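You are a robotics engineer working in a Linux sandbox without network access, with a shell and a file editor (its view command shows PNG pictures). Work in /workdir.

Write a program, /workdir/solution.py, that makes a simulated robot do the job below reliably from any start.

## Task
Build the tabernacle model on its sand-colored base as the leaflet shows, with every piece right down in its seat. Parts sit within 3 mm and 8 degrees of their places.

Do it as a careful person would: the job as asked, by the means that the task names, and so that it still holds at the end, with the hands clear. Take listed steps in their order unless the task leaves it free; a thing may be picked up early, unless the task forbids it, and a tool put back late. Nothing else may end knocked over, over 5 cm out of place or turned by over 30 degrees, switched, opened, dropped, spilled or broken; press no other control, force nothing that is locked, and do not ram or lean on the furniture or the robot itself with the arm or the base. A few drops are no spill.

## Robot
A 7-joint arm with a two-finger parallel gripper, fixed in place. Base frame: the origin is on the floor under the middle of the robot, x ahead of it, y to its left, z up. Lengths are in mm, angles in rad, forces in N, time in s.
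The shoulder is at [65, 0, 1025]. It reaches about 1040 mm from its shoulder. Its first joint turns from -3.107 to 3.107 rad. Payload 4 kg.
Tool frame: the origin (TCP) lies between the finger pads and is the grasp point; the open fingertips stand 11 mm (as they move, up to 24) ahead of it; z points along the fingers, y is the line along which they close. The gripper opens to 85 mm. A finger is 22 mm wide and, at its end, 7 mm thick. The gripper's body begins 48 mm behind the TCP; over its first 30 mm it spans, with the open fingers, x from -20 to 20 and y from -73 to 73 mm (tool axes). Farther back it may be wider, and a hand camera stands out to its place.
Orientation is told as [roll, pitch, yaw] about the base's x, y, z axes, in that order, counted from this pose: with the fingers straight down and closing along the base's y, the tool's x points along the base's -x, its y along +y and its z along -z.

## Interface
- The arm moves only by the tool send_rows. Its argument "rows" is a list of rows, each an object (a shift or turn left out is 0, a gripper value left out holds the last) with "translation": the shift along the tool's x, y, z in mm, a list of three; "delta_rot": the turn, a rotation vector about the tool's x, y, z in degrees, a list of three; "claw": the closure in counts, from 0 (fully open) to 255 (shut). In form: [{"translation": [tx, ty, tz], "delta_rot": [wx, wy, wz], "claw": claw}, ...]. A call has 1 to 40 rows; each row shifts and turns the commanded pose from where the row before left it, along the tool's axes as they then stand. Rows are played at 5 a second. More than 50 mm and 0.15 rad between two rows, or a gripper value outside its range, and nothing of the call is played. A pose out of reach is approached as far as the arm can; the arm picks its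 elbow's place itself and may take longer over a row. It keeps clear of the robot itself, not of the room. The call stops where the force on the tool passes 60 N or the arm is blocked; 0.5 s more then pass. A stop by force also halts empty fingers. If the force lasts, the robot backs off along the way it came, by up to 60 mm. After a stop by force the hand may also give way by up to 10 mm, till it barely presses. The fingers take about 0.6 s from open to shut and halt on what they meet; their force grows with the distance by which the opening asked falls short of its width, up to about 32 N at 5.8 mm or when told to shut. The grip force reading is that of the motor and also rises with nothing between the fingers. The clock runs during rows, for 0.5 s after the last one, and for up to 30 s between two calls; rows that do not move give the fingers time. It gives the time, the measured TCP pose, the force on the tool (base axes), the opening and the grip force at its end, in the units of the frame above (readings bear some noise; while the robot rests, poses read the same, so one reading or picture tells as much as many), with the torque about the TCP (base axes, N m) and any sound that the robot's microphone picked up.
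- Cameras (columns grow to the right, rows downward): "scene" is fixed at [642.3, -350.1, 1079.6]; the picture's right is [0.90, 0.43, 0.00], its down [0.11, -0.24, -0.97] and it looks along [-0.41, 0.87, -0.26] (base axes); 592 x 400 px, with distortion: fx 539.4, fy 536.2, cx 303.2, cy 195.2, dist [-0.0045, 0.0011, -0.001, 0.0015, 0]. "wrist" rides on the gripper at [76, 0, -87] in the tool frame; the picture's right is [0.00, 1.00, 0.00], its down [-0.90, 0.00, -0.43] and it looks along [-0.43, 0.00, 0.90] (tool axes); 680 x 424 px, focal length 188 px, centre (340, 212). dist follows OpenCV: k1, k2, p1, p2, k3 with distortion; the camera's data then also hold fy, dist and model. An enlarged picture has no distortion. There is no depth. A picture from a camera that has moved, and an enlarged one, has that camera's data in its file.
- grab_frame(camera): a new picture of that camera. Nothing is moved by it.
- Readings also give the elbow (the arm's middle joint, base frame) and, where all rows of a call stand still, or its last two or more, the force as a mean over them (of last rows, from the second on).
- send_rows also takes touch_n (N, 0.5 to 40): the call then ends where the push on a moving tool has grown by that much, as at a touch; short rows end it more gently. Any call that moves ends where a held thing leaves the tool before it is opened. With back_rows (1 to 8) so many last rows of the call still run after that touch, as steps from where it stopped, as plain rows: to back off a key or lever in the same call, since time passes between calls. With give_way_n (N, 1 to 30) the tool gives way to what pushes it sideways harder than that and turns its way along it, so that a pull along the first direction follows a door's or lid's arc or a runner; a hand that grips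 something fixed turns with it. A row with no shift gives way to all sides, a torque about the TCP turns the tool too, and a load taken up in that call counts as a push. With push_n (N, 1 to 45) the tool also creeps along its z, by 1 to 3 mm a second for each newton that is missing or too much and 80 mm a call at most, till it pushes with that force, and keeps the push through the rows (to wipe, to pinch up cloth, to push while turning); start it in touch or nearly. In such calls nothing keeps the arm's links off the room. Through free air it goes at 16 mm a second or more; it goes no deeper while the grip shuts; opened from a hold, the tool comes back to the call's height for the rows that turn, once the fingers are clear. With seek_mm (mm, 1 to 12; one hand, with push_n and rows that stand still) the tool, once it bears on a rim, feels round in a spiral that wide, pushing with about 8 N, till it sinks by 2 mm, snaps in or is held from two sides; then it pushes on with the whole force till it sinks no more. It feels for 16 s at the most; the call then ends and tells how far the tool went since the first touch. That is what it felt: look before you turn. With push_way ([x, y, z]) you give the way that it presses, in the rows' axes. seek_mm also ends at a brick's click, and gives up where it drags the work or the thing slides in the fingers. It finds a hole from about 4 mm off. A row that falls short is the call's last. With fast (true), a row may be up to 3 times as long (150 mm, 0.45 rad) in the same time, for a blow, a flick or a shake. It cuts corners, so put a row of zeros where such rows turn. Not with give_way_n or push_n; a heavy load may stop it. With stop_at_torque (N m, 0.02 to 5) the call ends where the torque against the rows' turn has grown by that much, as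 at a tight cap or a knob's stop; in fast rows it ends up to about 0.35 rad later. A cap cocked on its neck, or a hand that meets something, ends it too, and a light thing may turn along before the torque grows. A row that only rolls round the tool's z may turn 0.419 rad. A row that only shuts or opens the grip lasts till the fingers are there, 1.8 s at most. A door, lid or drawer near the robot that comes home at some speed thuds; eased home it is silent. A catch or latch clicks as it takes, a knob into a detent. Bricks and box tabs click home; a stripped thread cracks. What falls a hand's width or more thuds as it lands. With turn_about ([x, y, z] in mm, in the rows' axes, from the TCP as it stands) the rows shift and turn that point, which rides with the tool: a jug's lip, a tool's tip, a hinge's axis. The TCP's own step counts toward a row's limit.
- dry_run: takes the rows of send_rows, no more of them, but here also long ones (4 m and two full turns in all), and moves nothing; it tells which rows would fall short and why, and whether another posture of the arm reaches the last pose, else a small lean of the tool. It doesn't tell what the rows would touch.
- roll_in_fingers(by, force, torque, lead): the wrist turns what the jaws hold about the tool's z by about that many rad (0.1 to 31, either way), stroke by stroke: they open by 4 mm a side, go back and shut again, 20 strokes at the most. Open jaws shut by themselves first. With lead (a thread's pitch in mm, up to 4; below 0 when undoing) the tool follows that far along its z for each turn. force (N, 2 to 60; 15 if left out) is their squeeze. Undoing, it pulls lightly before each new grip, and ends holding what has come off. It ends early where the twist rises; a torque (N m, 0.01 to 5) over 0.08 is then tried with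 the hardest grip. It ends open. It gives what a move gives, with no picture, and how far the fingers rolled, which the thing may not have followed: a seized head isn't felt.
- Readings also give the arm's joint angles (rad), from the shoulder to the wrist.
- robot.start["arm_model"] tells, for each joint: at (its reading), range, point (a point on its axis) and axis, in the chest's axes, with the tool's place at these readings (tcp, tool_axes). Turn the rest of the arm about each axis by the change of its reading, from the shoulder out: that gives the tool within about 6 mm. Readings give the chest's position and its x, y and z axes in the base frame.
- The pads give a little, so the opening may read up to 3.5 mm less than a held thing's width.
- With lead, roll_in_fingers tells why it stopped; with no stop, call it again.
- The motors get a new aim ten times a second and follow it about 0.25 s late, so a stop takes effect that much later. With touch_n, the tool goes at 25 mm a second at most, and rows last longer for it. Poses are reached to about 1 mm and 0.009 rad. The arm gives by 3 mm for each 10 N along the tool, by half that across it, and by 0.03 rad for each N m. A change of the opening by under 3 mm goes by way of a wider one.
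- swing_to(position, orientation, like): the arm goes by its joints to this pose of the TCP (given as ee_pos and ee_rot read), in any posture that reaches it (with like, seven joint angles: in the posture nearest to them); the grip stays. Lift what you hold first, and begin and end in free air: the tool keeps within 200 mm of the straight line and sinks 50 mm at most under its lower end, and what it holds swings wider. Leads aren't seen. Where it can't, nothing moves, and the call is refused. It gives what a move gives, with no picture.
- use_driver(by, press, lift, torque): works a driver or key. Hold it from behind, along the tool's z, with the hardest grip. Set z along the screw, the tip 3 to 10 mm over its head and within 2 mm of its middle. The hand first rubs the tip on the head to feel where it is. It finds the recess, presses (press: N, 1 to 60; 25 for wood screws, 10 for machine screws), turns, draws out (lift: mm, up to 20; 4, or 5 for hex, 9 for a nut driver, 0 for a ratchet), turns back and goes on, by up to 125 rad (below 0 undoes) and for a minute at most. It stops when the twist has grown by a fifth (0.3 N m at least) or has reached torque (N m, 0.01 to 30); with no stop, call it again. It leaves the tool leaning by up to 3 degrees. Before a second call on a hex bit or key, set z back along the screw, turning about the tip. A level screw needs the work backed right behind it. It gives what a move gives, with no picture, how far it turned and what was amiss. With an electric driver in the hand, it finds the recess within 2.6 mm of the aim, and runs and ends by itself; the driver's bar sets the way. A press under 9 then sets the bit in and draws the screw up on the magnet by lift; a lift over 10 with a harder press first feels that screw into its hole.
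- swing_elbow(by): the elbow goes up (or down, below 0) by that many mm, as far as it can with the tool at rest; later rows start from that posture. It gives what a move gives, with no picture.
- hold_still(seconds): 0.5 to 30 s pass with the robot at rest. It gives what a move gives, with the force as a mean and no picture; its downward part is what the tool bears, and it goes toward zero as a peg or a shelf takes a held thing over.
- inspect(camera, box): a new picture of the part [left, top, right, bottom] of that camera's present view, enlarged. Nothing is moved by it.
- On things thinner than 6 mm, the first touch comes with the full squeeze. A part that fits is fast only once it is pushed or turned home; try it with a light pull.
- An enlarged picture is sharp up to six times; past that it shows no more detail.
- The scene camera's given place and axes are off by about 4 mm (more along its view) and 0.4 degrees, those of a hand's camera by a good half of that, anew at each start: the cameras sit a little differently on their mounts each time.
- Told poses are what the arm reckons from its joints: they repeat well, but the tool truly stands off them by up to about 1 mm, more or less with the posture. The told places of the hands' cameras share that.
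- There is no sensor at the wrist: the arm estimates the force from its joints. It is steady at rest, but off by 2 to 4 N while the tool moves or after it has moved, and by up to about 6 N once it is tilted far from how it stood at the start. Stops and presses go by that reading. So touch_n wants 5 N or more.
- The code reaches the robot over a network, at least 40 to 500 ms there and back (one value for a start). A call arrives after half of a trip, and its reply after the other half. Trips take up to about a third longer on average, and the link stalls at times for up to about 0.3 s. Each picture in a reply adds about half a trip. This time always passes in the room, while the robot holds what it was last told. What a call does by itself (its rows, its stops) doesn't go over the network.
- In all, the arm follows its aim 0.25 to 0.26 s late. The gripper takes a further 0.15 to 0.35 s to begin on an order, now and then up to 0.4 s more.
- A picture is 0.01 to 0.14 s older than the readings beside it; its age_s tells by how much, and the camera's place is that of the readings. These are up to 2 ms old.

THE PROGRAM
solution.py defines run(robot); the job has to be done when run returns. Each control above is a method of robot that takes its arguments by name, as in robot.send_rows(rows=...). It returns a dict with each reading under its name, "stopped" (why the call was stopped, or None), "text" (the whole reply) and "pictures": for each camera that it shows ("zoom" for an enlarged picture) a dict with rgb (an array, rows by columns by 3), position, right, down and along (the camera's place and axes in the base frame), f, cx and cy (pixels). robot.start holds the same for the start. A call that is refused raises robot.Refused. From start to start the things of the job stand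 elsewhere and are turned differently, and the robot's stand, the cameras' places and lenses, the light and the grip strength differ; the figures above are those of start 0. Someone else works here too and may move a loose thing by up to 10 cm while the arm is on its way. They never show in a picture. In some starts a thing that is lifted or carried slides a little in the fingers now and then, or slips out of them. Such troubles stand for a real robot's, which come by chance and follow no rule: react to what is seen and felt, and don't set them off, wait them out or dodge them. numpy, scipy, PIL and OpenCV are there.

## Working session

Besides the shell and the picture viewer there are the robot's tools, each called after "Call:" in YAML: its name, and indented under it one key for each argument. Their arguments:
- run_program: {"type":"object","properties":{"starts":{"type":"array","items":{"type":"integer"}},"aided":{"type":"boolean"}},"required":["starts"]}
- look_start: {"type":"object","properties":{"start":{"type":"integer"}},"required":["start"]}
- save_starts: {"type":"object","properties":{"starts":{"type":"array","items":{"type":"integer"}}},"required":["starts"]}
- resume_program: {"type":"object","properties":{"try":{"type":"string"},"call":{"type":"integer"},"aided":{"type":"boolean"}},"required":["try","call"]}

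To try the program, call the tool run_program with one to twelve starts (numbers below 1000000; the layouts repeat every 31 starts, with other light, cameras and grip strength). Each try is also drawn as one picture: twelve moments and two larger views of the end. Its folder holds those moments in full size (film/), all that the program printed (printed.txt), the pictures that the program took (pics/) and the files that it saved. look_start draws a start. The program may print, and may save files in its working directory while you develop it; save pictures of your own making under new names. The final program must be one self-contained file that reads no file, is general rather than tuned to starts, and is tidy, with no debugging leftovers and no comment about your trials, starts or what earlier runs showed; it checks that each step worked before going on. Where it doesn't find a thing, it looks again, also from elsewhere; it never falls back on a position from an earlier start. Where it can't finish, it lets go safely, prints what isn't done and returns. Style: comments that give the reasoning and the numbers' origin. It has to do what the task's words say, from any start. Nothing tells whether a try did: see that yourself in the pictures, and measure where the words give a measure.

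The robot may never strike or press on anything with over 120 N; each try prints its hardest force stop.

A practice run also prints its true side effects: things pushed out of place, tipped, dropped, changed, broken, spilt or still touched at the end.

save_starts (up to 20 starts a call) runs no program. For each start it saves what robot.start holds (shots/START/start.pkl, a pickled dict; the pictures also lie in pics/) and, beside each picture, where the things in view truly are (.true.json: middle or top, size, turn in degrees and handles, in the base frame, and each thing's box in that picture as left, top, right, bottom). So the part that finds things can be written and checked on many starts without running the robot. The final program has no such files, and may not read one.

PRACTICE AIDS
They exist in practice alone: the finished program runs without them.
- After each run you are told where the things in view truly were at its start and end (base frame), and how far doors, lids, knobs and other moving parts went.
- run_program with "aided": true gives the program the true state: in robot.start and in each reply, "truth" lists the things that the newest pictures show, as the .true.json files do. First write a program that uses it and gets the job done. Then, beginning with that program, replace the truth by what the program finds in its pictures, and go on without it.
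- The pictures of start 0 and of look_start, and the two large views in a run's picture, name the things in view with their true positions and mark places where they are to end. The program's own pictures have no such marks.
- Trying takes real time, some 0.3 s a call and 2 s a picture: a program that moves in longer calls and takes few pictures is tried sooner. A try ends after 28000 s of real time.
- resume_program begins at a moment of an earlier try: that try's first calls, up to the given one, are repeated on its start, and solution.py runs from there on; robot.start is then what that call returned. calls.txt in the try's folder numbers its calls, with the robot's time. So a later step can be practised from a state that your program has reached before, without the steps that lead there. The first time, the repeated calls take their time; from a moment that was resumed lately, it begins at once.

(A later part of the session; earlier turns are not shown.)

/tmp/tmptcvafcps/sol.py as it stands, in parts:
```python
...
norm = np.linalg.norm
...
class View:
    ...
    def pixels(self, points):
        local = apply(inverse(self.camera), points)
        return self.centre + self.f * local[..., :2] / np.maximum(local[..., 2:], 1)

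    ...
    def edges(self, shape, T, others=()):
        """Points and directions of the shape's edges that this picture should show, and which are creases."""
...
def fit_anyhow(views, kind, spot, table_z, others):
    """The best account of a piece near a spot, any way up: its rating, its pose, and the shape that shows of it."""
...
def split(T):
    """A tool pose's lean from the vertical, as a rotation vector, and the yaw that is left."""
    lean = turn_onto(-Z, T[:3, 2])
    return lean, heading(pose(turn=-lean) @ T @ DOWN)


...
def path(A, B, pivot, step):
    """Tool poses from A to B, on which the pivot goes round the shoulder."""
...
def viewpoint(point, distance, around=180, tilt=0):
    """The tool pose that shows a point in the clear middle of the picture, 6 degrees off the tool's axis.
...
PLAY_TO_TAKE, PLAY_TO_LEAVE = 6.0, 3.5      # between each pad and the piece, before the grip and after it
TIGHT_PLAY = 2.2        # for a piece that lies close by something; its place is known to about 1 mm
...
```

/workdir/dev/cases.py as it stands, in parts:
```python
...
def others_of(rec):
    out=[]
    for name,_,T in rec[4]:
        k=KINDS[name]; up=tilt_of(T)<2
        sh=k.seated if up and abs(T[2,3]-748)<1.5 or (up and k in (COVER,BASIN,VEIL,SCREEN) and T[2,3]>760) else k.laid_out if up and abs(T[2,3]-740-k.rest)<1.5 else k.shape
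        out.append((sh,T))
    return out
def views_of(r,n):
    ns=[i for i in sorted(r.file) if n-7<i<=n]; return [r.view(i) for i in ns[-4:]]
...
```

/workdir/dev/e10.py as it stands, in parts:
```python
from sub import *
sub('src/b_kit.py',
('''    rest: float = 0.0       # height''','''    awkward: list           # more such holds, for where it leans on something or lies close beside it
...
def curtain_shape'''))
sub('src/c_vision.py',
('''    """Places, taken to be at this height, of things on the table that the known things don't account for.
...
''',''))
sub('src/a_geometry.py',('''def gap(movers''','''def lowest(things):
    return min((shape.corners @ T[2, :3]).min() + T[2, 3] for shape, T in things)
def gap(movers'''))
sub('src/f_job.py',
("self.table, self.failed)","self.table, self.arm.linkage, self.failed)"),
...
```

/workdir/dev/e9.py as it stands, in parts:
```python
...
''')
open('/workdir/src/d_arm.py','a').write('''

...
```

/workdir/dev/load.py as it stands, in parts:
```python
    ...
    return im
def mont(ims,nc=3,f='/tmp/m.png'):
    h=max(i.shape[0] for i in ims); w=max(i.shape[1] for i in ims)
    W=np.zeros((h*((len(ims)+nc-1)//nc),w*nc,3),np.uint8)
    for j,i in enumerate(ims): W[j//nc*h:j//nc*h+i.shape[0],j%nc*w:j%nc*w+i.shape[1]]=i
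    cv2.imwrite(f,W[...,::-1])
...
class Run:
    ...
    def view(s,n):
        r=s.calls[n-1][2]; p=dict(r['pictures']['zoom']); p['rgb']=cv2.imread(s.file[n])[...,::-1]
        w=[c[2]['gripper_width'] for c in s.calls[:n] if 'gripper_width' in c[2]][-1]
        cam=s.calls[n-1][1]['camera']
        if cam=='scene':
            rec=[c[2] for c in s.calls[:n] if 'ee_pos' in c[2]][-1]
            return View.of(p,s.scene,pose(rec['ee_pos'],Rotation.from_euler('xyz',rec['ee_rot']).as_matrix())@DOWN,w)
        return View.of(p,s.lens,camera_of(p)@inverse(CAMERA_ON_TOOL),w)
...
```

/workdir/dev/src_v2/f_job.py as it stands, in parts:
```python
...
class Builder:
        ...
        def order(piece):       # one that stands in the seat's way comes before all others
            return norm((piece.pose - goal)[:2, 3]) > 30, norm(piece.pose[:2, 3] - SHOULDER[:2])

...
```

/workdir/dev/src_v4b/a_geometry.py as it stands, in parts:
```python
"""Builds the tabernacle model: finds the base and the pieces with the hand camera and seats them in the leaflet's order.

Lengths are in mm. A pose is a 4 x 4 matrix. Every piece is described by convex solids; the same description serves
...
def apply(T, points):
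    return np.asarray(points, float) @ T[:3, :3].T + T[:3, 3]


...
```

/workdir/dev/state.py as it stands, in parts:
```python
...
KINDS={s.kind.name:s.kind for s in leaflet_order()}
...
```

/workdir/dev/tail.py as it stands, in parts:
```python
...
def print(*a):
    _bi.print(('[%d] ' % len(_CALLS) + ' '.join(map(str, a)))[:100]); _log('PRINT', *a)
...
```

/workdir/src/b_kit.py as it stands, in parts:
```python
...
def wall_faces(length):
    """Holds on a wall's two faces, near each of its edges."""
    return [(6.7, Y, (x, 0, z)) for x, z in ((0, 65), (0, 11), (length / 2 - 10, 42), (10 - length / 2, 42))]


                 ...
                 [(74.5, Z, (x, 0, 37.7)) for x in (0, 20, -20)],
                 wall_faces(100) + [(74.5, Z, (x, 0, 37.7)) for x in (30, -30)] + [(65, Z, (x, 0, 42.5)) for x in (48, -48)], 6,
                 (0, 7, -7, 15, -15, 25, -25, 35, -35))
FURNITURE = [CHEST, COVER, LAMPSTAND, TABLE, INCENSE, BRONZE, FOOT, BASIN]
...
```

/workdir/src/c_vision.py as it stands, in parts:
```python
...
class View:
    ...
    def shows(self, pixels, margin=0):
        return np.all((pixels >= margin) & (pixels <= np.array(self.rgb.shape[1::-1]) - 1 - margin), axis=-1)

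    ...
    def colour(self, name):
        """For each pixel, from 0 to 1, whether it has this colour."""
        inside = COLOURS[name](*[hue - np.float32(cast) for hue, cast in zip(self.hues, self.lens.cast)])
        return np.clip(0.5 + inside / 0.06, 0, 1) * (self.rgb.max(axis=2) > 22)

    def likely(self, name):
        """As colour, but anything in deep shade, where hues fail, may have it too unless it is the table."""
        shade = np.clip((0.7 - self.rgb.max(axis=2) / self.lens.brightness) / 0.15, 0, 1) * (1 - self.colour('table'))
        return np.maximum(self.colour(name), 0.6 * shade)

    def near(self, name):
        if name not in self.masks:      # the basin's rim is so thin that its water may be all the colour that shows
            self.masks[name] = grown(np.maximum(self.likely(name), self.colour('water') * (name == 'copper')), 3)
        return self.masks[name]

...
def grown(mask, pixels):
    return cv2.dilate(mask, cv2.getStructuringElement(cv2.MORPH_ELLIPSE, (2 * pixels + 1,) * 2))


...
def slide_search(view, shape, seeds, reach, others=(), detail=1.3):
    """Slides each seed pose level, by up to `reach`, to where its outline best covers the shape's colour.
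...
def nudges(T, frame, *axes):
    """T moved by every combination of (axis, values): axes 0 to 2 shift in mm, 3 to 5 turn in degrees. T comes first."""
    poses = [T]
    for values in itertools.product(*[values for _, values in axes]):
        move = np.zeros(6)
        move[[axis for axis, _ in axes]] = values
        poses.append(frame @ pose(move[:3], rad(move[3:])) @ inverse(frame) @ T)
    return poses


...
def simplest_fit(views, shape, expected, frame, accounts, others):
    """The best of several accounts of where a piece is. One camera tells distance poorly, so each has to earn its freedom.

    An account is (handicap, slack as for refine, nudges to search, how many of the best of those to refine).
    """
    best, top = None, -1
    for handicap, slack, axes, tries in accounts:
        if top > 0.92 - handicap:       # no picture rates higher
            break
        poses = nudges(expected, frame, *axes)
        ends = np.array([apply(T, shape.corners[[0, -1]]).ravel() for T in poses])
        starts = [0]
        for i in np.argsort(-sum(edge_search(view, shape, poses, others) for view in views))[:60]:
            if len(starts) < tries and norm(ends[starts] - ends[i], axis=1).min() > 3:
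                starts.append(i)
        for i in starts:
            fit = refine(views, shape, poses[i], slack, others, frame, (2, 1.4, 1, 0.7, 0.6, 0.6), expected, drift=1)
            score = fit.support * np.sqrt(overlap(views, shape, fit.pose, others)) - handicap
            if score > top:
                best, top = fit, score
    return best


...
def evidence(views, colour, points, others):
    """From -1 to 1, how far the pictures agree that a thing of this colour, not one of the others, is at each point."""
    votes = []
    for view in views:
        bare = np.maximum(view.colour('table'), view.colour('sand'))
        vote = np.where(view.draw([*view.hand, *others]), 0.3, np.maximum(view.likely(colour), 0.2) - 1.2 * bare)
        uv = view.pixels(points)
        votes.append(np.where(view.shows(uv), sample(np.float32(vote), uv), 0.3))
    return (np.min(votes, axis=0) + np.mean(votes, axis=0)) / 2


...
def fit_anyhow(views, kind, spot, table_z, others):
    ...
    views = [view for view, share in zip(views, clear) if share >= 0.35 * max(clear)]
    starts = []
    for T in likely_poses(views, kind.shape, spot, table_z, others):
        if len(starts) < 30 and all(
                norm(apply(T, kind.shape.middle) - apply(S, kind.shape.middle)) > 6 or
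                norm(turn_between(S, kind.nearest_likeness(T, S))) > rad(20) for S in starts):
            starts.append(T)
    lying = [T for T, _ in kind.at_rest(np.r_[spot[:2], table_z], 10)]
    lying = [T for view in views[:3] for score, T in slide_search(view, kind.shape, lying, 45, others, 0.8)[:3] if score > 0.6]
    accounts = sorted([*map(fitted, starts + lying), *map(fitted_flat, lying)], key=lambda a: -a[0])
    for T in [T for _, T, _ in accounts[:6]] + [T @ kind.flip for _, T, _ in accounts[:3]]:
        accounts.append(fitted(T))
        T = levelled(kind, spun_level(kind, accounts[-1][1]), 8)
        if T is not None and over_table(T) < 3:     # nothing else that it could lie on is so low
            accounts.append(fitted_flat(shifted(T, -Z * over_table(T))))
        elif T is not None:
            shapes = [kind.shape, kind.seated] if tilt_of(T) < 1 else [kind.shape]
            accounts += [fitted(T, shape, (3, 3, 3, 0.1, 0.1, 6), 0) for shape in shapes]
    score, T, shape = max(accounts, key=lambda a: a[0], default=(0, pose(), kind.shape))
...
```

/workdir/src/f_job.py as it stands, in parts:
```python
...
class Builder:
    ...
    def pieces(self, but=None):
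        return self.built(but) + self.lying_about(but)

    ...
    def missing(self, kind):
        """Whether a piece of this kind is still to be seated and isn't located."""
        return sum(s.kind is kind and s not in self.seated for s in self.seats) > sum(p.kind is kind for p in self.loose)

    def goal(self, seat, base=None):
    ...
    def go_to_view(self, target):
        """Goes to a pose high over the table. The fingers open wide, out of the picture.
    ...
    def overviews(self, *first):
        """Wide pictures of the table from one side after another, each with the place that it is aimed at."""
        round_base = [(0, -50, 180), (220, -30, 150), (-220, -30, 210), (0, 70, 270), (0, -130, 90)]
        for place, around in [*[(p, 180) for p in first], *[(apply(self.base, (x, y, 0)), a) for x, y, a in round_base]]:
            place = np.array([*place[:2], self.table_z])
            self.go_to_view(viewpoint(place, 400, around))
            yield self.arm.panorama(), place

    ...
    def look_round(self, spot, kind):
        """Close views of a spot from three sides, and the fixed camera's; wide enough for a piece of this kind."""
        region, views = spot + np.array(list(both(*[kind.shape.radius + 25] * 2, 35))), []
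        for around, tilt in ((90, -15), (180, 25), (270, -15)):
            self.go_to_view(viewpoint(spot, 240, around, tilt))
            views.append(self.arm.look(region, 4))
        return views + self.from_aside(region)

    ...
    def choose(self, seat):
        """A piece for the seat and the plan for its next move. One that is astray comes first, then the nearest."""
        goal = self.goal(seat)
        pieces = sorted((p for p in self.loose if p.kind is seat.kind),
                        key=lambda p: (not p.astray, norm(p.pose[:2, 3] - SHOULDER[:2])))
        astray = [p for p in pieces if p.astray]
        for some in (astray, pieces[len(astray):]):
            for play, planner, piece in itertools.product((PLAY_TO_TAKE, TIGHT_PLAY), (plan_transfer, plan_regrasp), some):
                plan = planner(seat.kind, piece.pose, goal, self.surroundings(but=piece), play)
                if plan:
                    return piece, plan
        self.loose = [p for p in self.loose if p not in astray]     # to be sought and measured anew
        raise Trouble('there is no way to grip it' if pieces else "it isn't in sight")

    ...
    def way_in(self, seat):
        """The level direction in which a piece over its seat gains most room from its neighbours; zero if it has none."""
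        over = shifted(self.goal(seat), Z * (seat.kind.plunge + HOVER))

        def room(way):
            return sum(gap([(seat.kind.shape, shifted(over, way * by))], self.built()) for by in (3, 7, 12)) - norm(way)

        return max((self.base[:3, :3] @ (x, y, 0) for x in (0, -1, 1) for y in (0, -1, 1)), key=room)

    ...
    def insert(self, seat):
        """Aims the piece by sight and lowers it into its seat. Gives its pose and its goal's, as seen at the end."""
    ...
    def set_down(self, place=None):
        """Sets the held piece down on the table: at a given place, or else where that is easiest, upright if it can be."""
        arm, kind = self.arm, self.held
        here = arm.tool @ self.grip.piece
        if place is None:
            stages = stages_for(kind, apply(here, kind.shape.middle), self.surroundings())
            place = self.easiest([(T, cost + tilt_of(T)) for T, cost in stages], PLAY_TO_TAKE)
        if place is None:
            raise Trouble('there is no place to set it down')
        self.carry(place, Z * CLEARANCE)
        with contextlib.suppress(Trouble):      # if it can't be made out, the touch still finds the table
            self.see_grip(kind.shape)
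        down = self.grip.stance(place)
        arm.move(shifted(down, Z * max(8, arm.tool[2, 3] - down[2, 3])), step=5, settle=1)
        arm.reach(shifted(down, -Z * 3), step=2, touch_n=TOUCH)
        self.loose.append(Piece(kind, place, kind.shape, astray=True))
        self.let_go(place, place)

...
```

```bash
cd /workdir && python3 - <<'E'
import pickle
f=open('runs/021_start64/calls.seq','rb'); C=[]
while True:
    try: C.append(pickle.load(f))
    except EOFError: break
for i in (883,890,892,895,897,898):
    n,kw,r=C[i]; print(i+1,n,r.get('ee_pos'),r.get('ee_rot'),r.get('joint angles'),r.get('elbow'))
print(C[897][2]['text'][:900])
E
grep -l "robot's body" runs/*/log.txt | wc -l; grep -h "robot's body" runs/0[12]*/log.txt | cut -c1-150 | head -30
```

```text
884 send_rows [93.6, 547.8, 881.7] [-0.002, 0.44, -1.632] [1.408, 0.513, -0.136, 1.887, 0.218, 0.311, -0.195] [99.0, 202.0, 1392.1]
891 send_rows [108.7, 591.9, 882.2] [0.003, 0.432, -1.651] [1.538, 0.583, 0.073, 1.731, -0.099, 0.396, 0.087] [73.0, 232.0, 1375.8]
893 send_rows [107.2, 701.9, 915.3] [-0.019, -0.267, 3.067] [1.428, 1.175, 0.309, 0.312, -0.555, 1.688, -1.442] [121.0, 384.1, 1185.0]
896 send_rows [-6.8, 600.2, 914.9] [0.002, -0.264, 0.121] [1.787, 0.826, -0.054, 1.058, 0.312, 1.306, 1.347] [-1.1, 302.8, 1309.9]
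898 send_rows [-3.2, 528.2, 894.4] [0.232, 0.185, -0.874] [1.7, 0.515, -0.077, 1.751, 0.264, 0.62, 0.29] [38.8, 205.7, 1391.1]
899 send_rows [-2.3, 520.6, 891.5] [0.21, 0.237, -0.976] [1.703, 0.494, -0.056, 1.81, 0.239, 0.55, 0.206] [39.1, 198.0, 1396.1]
time: 2092.8
ee_pos: [-3.2, 528.2, 894.4]
ee_rot: [0.232, 0.185, -0.874]
force: [0.2, -1.6, 2.7]
ft_torque: [0.04, 0.02, 0.0]
gripper_width: 85.2
grasp_force: 0.1
joint angles: [1.7, 0.515, -0.077, 1.751, 0.264, 0.62, 0.29]
elbow: [38.8, 205.7, 1391.1]
joints allow a turn about the tool's z of: [0.0, -3.491]
chest position: [-0.1, 0.2, 1024.8]
chest axes: [[1.0, 0.0, 0.0], [0.0, 1.0, 0.0], [0.0, 0.0, 1.0]]
stops so far: 1
stopped in row 11: the arm was blocked (arm near the robot's body); the commanded pose is now the measured one
2
[444]     send_rows 19 {} [386.7, 313.3, 951.7] F [2.6, 2.3, 0.9] w 42.4 q357 [0.7, 0.5, -1.2] stopped in row 11: the arm was blocked (arm near the ro
[444] PRINT laver basin: the arm didn't arrive (stopped in row 11: the arm was blocked (arm near the robot's body); the commanded pose is now the meas
[898]     send_rows 17 {} [-3.2, 528.2, 894.4] F [0.2, -1.6, 2.7] w 85.2 q357 [-0.1, 0.3, 0.3] stopped in row 11: the arm was blocked (arm near the ro
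[899]     send_rows 8 {} [-2.3, 520.6, 891.5] F [-1.9, -1.0, 1.4] w 85.2 q357 [-0.1, 0.2, 0.2] stopped in row 3: the arm was blocked (arm near the rob
[899] PRINT laver basin: the arm didn't arrive (stopped in row 3: the arm was blocked (arm near the robot's body); the commanded pose is now the measu
```

```bash
cd /workdir && grep -l "robot's body" runs/*/log.txt; ls runs/021_start64/ runs/021_start64/film; ls runs/021_start64/pics | tail -12; tail -5 runs/021_start64/calls.txt | cut -c1-300
```

```text
runs/020_start40/log.txt
runs/021_start64/log.txt
runs/021_start64/:
any.seq
calls.seq
calls.txt
film
film.png
log.txt
over.seq
pics
printed.txt
solution.py

runs/021_start64/film:
00_0s.png
01_53s.png
02_110s.png
03_182s.png
04_291s.png
05_480s.png
06_739s.png
07_925s.png
08_1152s.png
09_1435s.png
10_1777s.png
11_2097s.png
954_zoom.json
954_zoom.png
956_zoom.json
956_zoom.png
958_zoom.json
958_zoom.png
960_zoom.json
960_zoom.png
961_zoom.json
961_zoom.png
964_zoom.json
964_zoom.png
897 2090.1 s inspect
898 2092.8 s send_rows
899 2094.0 s send_rows
900 2095.2 s send_rows
901 2096.5 s send_rows
```

View /workdir/runs/021_start64/film/11_2097s.png

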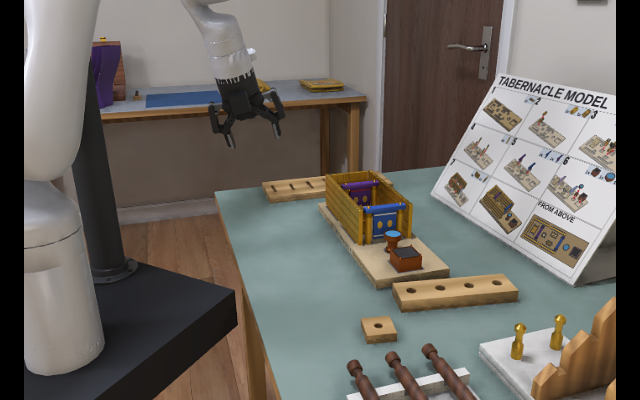

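```bash
cd /workdir && python3 - <<'E'
import pickle
f=open('runs/020_start40/calls.seq','rb'); C=[]
while True:
    try: C.append(pickle.load(f))
    except EOFError: break
for i in range(440,448):
    n,kw,r=C[i]; print(i+1,n,r.get('ee_pos'),r.get('ee_rot'),r.get('joint angles'),r.get('elbow'), r.get('stopped'))
E
```

```text
441 inspect None None None None None
442 inspect None None None None None
443 send_rows [380.6, 297.7, 1053.7] [0.005, 0.002, -2.396] [0.948, 0.312, 0.278, 1.466, -0.082, 1.374, 0.079] [141.0, 102.9, 1424.9] None
444 send_rows [386.7, 313.3, 951.7] [0.267, 0.562, -2.906] [1.67, 0.429, 0.689, 1.95, 0.492, 0.731, -1.243] [49.0, 178.9, 1406.0] stopped in row 11: the arm was blocked (arm near the robot's body); the commanded pose is now the measured one
445 send_rows [386.6, 313.4, 951.7] [0.267, 0.56, -2.906] [1.669, 0.429, 0.688, 1.95, 0.49, 0.731, -1.241] [49.1, 178.0, 1406.1] None
446 send_rows [386.6, 313.4, 951.7] [0.267, 0.56, -2.906] [1.669, 0.429, 0.688, 1.95, 0.49, 0.731, -1.241] [49.1, 178.0, 1406.1] None
447 send_rows [375.3, 466.7, 1049.7] [-0.003, 0.005, -2.164] [1.03, 0.628, 0.126, 0.963, -0.077, 1.548, 0.051] [192.1, 210.1, 1364.8] None
448 inspect None None None None None
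```

```bash
cd /workdir && cp -r src dev/src_v5a && cat dev/sub.py && python3 - <<'E'
import sys; sys.path.insert(0,'dev')
def sub(f, a, b):
    p='/workdir/src/'+f; s=open(p).read(); assert s.count(a)==1,(f,a,s.count(a)); open(p,'w').write(s.replace(a,b))
sub('f_job.py', '''            self.go_to_view(viewpoint(spot, 240, around, tilt))
            views.append''', '''            with contextlib.suppress(Trouble):      # if the robot's body bars the way, the view from there serves
                self.go_to_view(viewpoint(spot, 240, around, tilt))
            views.append''')
sub('c_vision.py', '''    def near(self, name):
        if name not in self.masks:      # the basin's rim is so thin that its water may be all the colour that shows
            self.masks[name] = grown(np.maximum(self.likely(name), self.colour('water') * (name == 'copper')), 3)
''', '''    def hints_at(self, name):
        """As likely, but water passes for copper: the basin's rim is so thin that its water may be all that shows."""
        return np.maximum(self.likely(name), self.colour('water') * (name == 'copper'))

    def near(self, name):
        if name not in self.masks:
            self.masks[name] = grown(self.hints_at(name), 3)
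''')
sub('c_vision.py', "np.maximum(view.likely(colour), 0.2) - 1.2 * bare)", "np.maximum(view.hints_at(colour), 0.2) - 1.2 * bare)")
sub('a_geometry.py', '''"""Builds the tabernacle model: finds the base and the pieces with the hand camera and seats them in the leaflet's order.
''', '''"""Builds the tabernacle model: finds the base and the pieces by camera and seats them in the leaflet's order.
''')
sub('b_kit.py', '''                 wall_faces(100) + [(74.5, Z, (x, 0, 37.7)) for x in (30, -30)] + [(65, Z, (x, 0, 42.5)) for x in (48, -48)], 6,
                 (0, 7,''', '''                 wall_faces(100) + [(74.5, Z, (x, 0, 37.7)) for x in (30, -30)] +
                 [(65, Z, (x, 0, 42.5)) for x in (48, -48)], 6, (0, 7,''')
sub('c_vision.py', '''"""T moved by every combination of (axis, values): axes 0 to 2 shift in mm, 3 to 5 turn in degrees. T comes first."""''',
 '''"""T, and T moved by every combination of (axis, values): axes 0 to 2 shift in mm, 3 to 5 turn in degrees."""''')
sub('c_vision.py', '''"""The best of several accounts of where a piece is. One camera tells distance poorly, so each has to earn its freedom.
''', '''"""The best of several accounts of where a piece is. A camera tells distance poorly, so freer ones must fit better.
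''')
sub('c_vision.py', '''    lying = [T for view in views[:3] for score, T in slide_search(view, kind.shape, lying, 45, others, 0.8)[:3] if score > 0.6]
''', '''    lying = [T for view in views[:3]
             for score, T in slide_search(view, kind.shape, lying, 45, others, 0.8)[:3] if score > 0.6]
''')
sub('f_job.py', '''        return sum(s.kind is kind and s not in self.seated for s in self.seats) > sum(p.kind is kind for p in self.loose)
''', '''        empty_seats = sum(seat.kind is kind and seat not in self.seated for seat in self.seats)
        return empty_seats > sum(piece.kind is kind for piece in self.loose)
''')
sub('f_job.py', '''        for place, around in [*[(p, 180) for p in first], *[(apply(self.base, (x, y, 0)), a) for x, y, a in round_base]]:
''', '''        for place, around in [(p, 180) for p in first] + [(apply(self.base, (x, y, 0)), a) for x, y, a in round_base]:
''')
sub('f_job.py', '''        astray = [p for p in pieces if p.astray]
        for some in (astray, pieces[len(astray):]):
            for play, planner, piece in itertools.product((PLAY_TO_TAKE, TIGHT_PLAY), (plan_transfer, plan_regrasp), some):
''', '''        astray = [p for p in pieces if p.astray]
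        plays, planners = (PLAY_TO_TAKE, TIGHT_PLAY), (plan_transfer, plan_regrasp)
        for some in (astray, pieces[len(astray):]):
            for play, planner, piece in itertools.product(plays, planners, some):
''')
sub('f_job.py', '''"""The level direction in which a piece over its seat gains most room from its neighbours; zero if it has none."""''',
 '''"""The level direction in which a piece over its seat gains most room from its neighbours, if it has any."""''')
sub('f_job.py', '''"""Sets the held piece down on the table: at a given place, or else where that is easiest, upright if it can be."""''',
 '''"""Sets the held piece down on the table: at a given place, or else where it is easiest, upright if can be."""''')
E
awk 'length>120{print FILENAME": "FNR}' src/*.py; dev/build.sh; cd dev; cat t_any.py | head -50
```

```text
def sub(p,*pairs):
    p='/workdir/'+p; s=open(p).read()
    for a,b in pairs:
        assert s.count(a)==1,(p,s.count(a),a); s=s.replace(a,b)
    open(p,'w').write(s)
def between(p,a,b,new):
    p='/workdir/'+p; s=open(p).read(); i=s.index(a); j=s.index(b,i) if b else len(s)
    open(p,'w').write(s[:i]+new+s[j:])
2487 solution.py
from cases import *
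k=0
for d in sorted(glob.glob('/workdir/runs/019_start*')):
    n=os.path.basename(d); r=Run(n); seen={}
    for rec in seq(d+'/any.seq'):
        m=re.search(r'\[%d\] ANYHOW .*? (0\.\d\d) mid \[(.*?)\] up \[(.*?)\]'%rec[0],r.log)
        if not m or float(m.group(1))<0.5: continue
        seen[rec[1]]=seen.get(rec[1],0)+1
        if seen[rec[1]]>2: continue
        k+=1
        if k%2!=int(sys.argv[1]): continue
        kind=KINDS[rec[1]]; V=views_of(r,rec[0]); sc,T,sh=fit_anyhow(V,kind,rec[2],rec[3],others_of(rec))
        up=np.array([float(x) for x in m.group(3).split()]); mid=np.array([float(x) for x in m.group(2).split()])
        diff=norm(abs(up[:2])-abs(T[2,:2]))+abs(up[2]-T[2,2])>0.2 or norm(mid-apply(T,kind.shape.middle))>2.5
        print('DIFF' if diff else 'same',n,rec[0],rec[1],m.group(1),up,'-> %.2f'%sc,T[2,:3],flush=True)
```

```bash
cd /workdir/dev && cat > t_basin.py <<'E'
from cases import *
k=0
for d in sorted(glob.glob('/workdir/runs/019_start*')+glob.glob('/workdir/runs/020_start*')+['/workdir/runs/021_start64']):
    n=os.path.basename(d)
    if not os.path.exists(d+'/any.seq'): continue
    r=Run(n); seen={}
    for rec in seq(d+'/any.seq'):
        if rec[1] not in ('laver basin','laver foot','bronze altar'): continue
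        m=re.search(r'\[%d\] ANYHOW .*? (0\.\d\d) mid \[(.*?)\] up \[(.*?)\]'%rec[0],r.log)
        if not m: continue
        seen[rec[1]]=seen.get(rec[1],0)+1
        if seen[rec[1]]>2: continue
        k+=1
        if k%2!=int(sys.argv[1]): continue
        kind=KINDS[rec[1]]; V=views_of(r,rec[0]); sc,T,sh=fit_anyhow(V,kind,rec[2],rec[3],others_of(rec))
        up=np.array([float(x) for x in m.group(3).split()]); mid=np.array([float(x) for x in m.group(2).split()])
        diff=norm(abs(up[:2])-abs(T[2,:2]))+abs(up[2]-T[2,2])>0.2 or norm(mid-apply(T,kind.shape.middle))>2.5
        print('DIFF' if diff else 'same',n,rec[0],rec[1],m.group(1),up,'-> %.2f'%sc,T[2,:3].round(2),apply(T,kind.shape.middle).round(0),flush=True)
E
(timeout 500 python3 t_basin.py 0 > /tmp/b0.txt 2>&1 &) ; timeout 500 python3 t_basin.py 1 > /tmp/b1.txt 2>&1; sleep 15; cat /tmp/b0.txt /tmp/b1.txt | cut -c1-170
```

```text
same 019_start0 371 bronze altar 0.81 [0. 0. 1.] -> 0.81 [0. 0. 1.] [466. 182. 757.]
same 019_start16 413 bronze altar 0.81 [-0.  0.  1.] -> 0.81 [0. 0. 1.] [441. 167. 758.]
same 019_start4 448 laver basin 0.77 [-0.77  0.    0.64] -> 0.77 [-0.77  0.    0.64] [ 422. -193.  750.]
same 019_start46 818 laver foot 0.75 [ 0. -0.  1.] -> 0.75 [0. 0. 1.] [514. 291. 754.]
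same 020_start34 471 laver basin 0.83 [ 0. -0.  1.] -> 0.82 [-0. -0.  1.] [456. 315. 751.]
same 020_start43 396 laver basin 0.81 [-0.77 -0.    0.64] -> 0.80 [-0.77 -0.    0.64] [418. 193. 751.]
same 020_start77 292 bronze altar 0.82 [ 0. -0.  1.] -> 0.82 [-0.  0.  1.] [529. 345. 776.]
DIFF 021_start64 466 laver basin 0.37 [-0.77  0.    0.64] -> 0.37 [ 0. -0.  1.] [278. 445. 751.]
DIFF 019_start0 364 bronze altar 0.42 [-1. -0.  0.] -> 0.79 [-0.  0.  1.] [467. 182. 757.]
same 019_start0 441 laver basin 0.82 [-0.  0.  1.] -> 0.82 [ 0. -0.  1.] [405. 302. 750.]
same 019_start18 1197 bronze altar 0.81 [-0.  0.  1.] -> 0.81 [-0.  0.  1.] [497. 385. 758.]
DIFF 019_start4 482 laver basin 0.25 [-1. -0. -0.] -> 0.67 [-0.   -0.02  1.  ] [ 585. -488.  767.]
same 019_start8 394 bronze altar 0.84 [-0. -0.  1.] -> 0.84 [0. 0. 1.] [344. 228. 758.]
same 020_start40 442 laver basin 0.78 [ 0.  0. -1.] -> 0.77 [-0. -0. -1.] [407. 322. 751.]
same 020_start44 356 laver foot 0.80 [0. 0. 1.] -> 0.80 [0. 0. 1.] [753. 356. 753.]
same 020_start77 362 laver basin 0.85 [-0. -0.  1.] -> 0.85 [-0.  0.  1.] [503. 206. 757.]
DIFF 021_start64 473 laver basin 0.19 [ 0. -0.  1.] -> 0.20 [-0.  0.  1.] [412. 291. 751.]
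```

```bash
cd /workdir/dev && grep -n "basin" ../runs/019_start4/log.txt | cut -c1-200 | head -30; cat > /tmp/t1.py <<'E'
import sys; sys.path.insert(0,'/workdir/dev')
from cases import *
ims=[]
for n,calls in (('019_start4',[482]),('021_start64',[492])):
    d='/workdir/runs/'+n; r=Run(n)
    for rec in seq(d+'/any.seq'):
        if rec[0] in calls:
            kind=KINDS[rec[1]]; V=views_of(r,rec[0]); sc,T,sh=fit_anyhow(V,kind,rec[2],rec[3],others_of(rec))
            print(n,rec[0],sc,apply(T,kind.shape.middle),T[2,:3])
            row=[]
            for v in V[:3]:
                im=v.rgb.clip(0,255).astype(np.uint8).copy()
                for u in v.pixels(apply(T,v.edges(sh,T)[0])): cv2.circle(im,(int(u[0]),int(u[1])),0,(255,0,0),-1)
                row.append(cv2.resize(im,(450,281)))
            ims.append(np.hstack(row))
cv2.imwrite('/tmp/m.png',np.vstack(ims)[...,::-1])
E
python3 /tmp/t1.py
```

```text
35:[20]   match laver basin 0.77 [ 413.9  -224.47  743.13   -0.02    0.02    0.67] moved [2.6  5.06] t0.1
36:[20] FOUND laver basin [ 413.9  -224.47  743.13] 0.7
590:[422] PLAN laver basin cost 2.3 w30 tilt 0 slide 0 lean 0.0/0.0 t0.3 rt1251 [ 413.9  -224.47  743.13]
592:[424]   match laver basin 0.92 [ 413.28 -223.6   743.14    0.06    0.01  159.75] moved [-0.61  0.87] t0.1
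598:[428] INJECT laver basin 4 25
603:[432] PRINT laver basin: injected drop
612:[448] ANYHOW laver basin 0.77 mid [ 422.03 -193.42  749.63] up [-0.77  0.    0.64] spot [ 422.19 -185.22  754.16] t6.1
614:[448] PLAN laver basin None t0.0
615:[448] PLAN laver basin cost 10.3 w30 tilt 20 slide -0 lean 0.0/0.0 t8.6 rt1337 [ 421.6  -202.07  742.38]
619:[451]   match laver basin 0.95 [ 419.74 -201.45  742.11  -43.48  -36.38  -92.99] moved [-1.85  0.62] t0.2
627:[459]   held laver basin 0.84 156 dfoot [-0.13  0.06  0.64] drot [-0.01 -1.45 -0.  ] nv 2 t0.7
633:[463] PLAN laver basin cost 0.2 w30 tilt 0 slide 0 lean 0.0/0.0 t0.1 rt1409 [ 587.03 -487.42  738.66]
635:[465]   match laver basin 0.46 [ 577.91 -479.05  738.7     0.08   -0.03  135.54] moved [-9.12  8.38] t0.1
636:[465] PRINT laver basin: it isn't where it was
646:[482] ANYHOW laver basin 0.25 mid [ 564.12 -515.43  823.93] up [-1. -0. -0.] spot [ 584.63 -486.73  754.16] t8.8
650:[489] ANYHOW laver basin 0.25 mid [ 559.24 -612.18  827.16] up [-0. -0. -1.] spot [ 576.55 -538.45  754.16] t7.8
654:[496] ANYHOW laver basin 0.20 mid [ 543.68 -606.36  775.33] up [-0.91 -0.   -0.42] spot [ 517.63 -522.51  754.16] t6.5
659:[508] ANYHOW laver basin 0.22 mid [ 608.14 -615.67  757.15] up [-0.92 -0.   -0.38] spot [ 561.05 -604.77  754.16] t6.7
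663:[515] ANYHOW laver basin 0.31 mid [ 614.66 -618.14  756.85] up [-0.95  0.   -0.32] spot [ 527.88 -597.08  754.16] t5.8
667:[522] ANYHOW laver basin 0.00 mid [  0.     0.   749.96] up [0. 0. 1.] spot [ 575.13 -213.46  754.16] t0.4
674:[536] ANYHOW laver basin 0.23 mid [ 544.5  -631.38  760.27] up [-0.99  0.    0.14] spot [ 524.93 -562.61  754.16] t5.5
678:[543] ANYHOW laver basin 0.24 mid [ 605.82 -614.35  757.65] up [-0.81 -0.   -0.58] spot [ 601.85 -604.25  754.16] t6.2
682:[550] ANYHOW laver basin 0.29 mid [ 561.61 -620.18  769.38] up [-1. -0. -0.] spot [ 490.42 -588.74  754.16] t5.5
687:[562] ANYHOW laver basin 0.00 mid [  0.     0.   749.96] up [0. 0. 1.] spot [ 617.68 -212.67  754.16] t0.4
691:[569] ANYHOW laver basin 0.14 mid [ 619.06 -197.69  758.55] up [-0.77  0.    0.64] spot [ 661.42 -210.7   754.16] t5.2
695:[576] ANYHOW laver basin 0.15 mid [ 657.18 -205.88  762.67] up [-0.77  0.    0.64] spot [ 708.37 -208.23  754.16] t6.2
702:[590] ANYHOW laver basin 0.00 mid [  0.     0.   749.96] up [0. 0. 1.] spot [589.19 322.78 754.16] t0.4
706:[597] ANYHOW laver basin 0.00 mid [  0.     0.   749.96] up [0. 0. 1.] spot [733.6  256.62 754.16] t0.5
711:[609] ANYHOW laver basin 0.00 mid [  0.     0.   749.96] up [0. 0. 1.] spot [758.12 239.06 754.16] t0.4
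712:[609] PRINT laver basin: it isn't in sight
019_start4 482 0.67408517023588 [ 585.21 -488.08  767.12] [-0.   -0.02  1.  ]
021_start64 492 0.26971218946345715 [344.37 430.66 750.51] [-0.77  0.    0.64]
```

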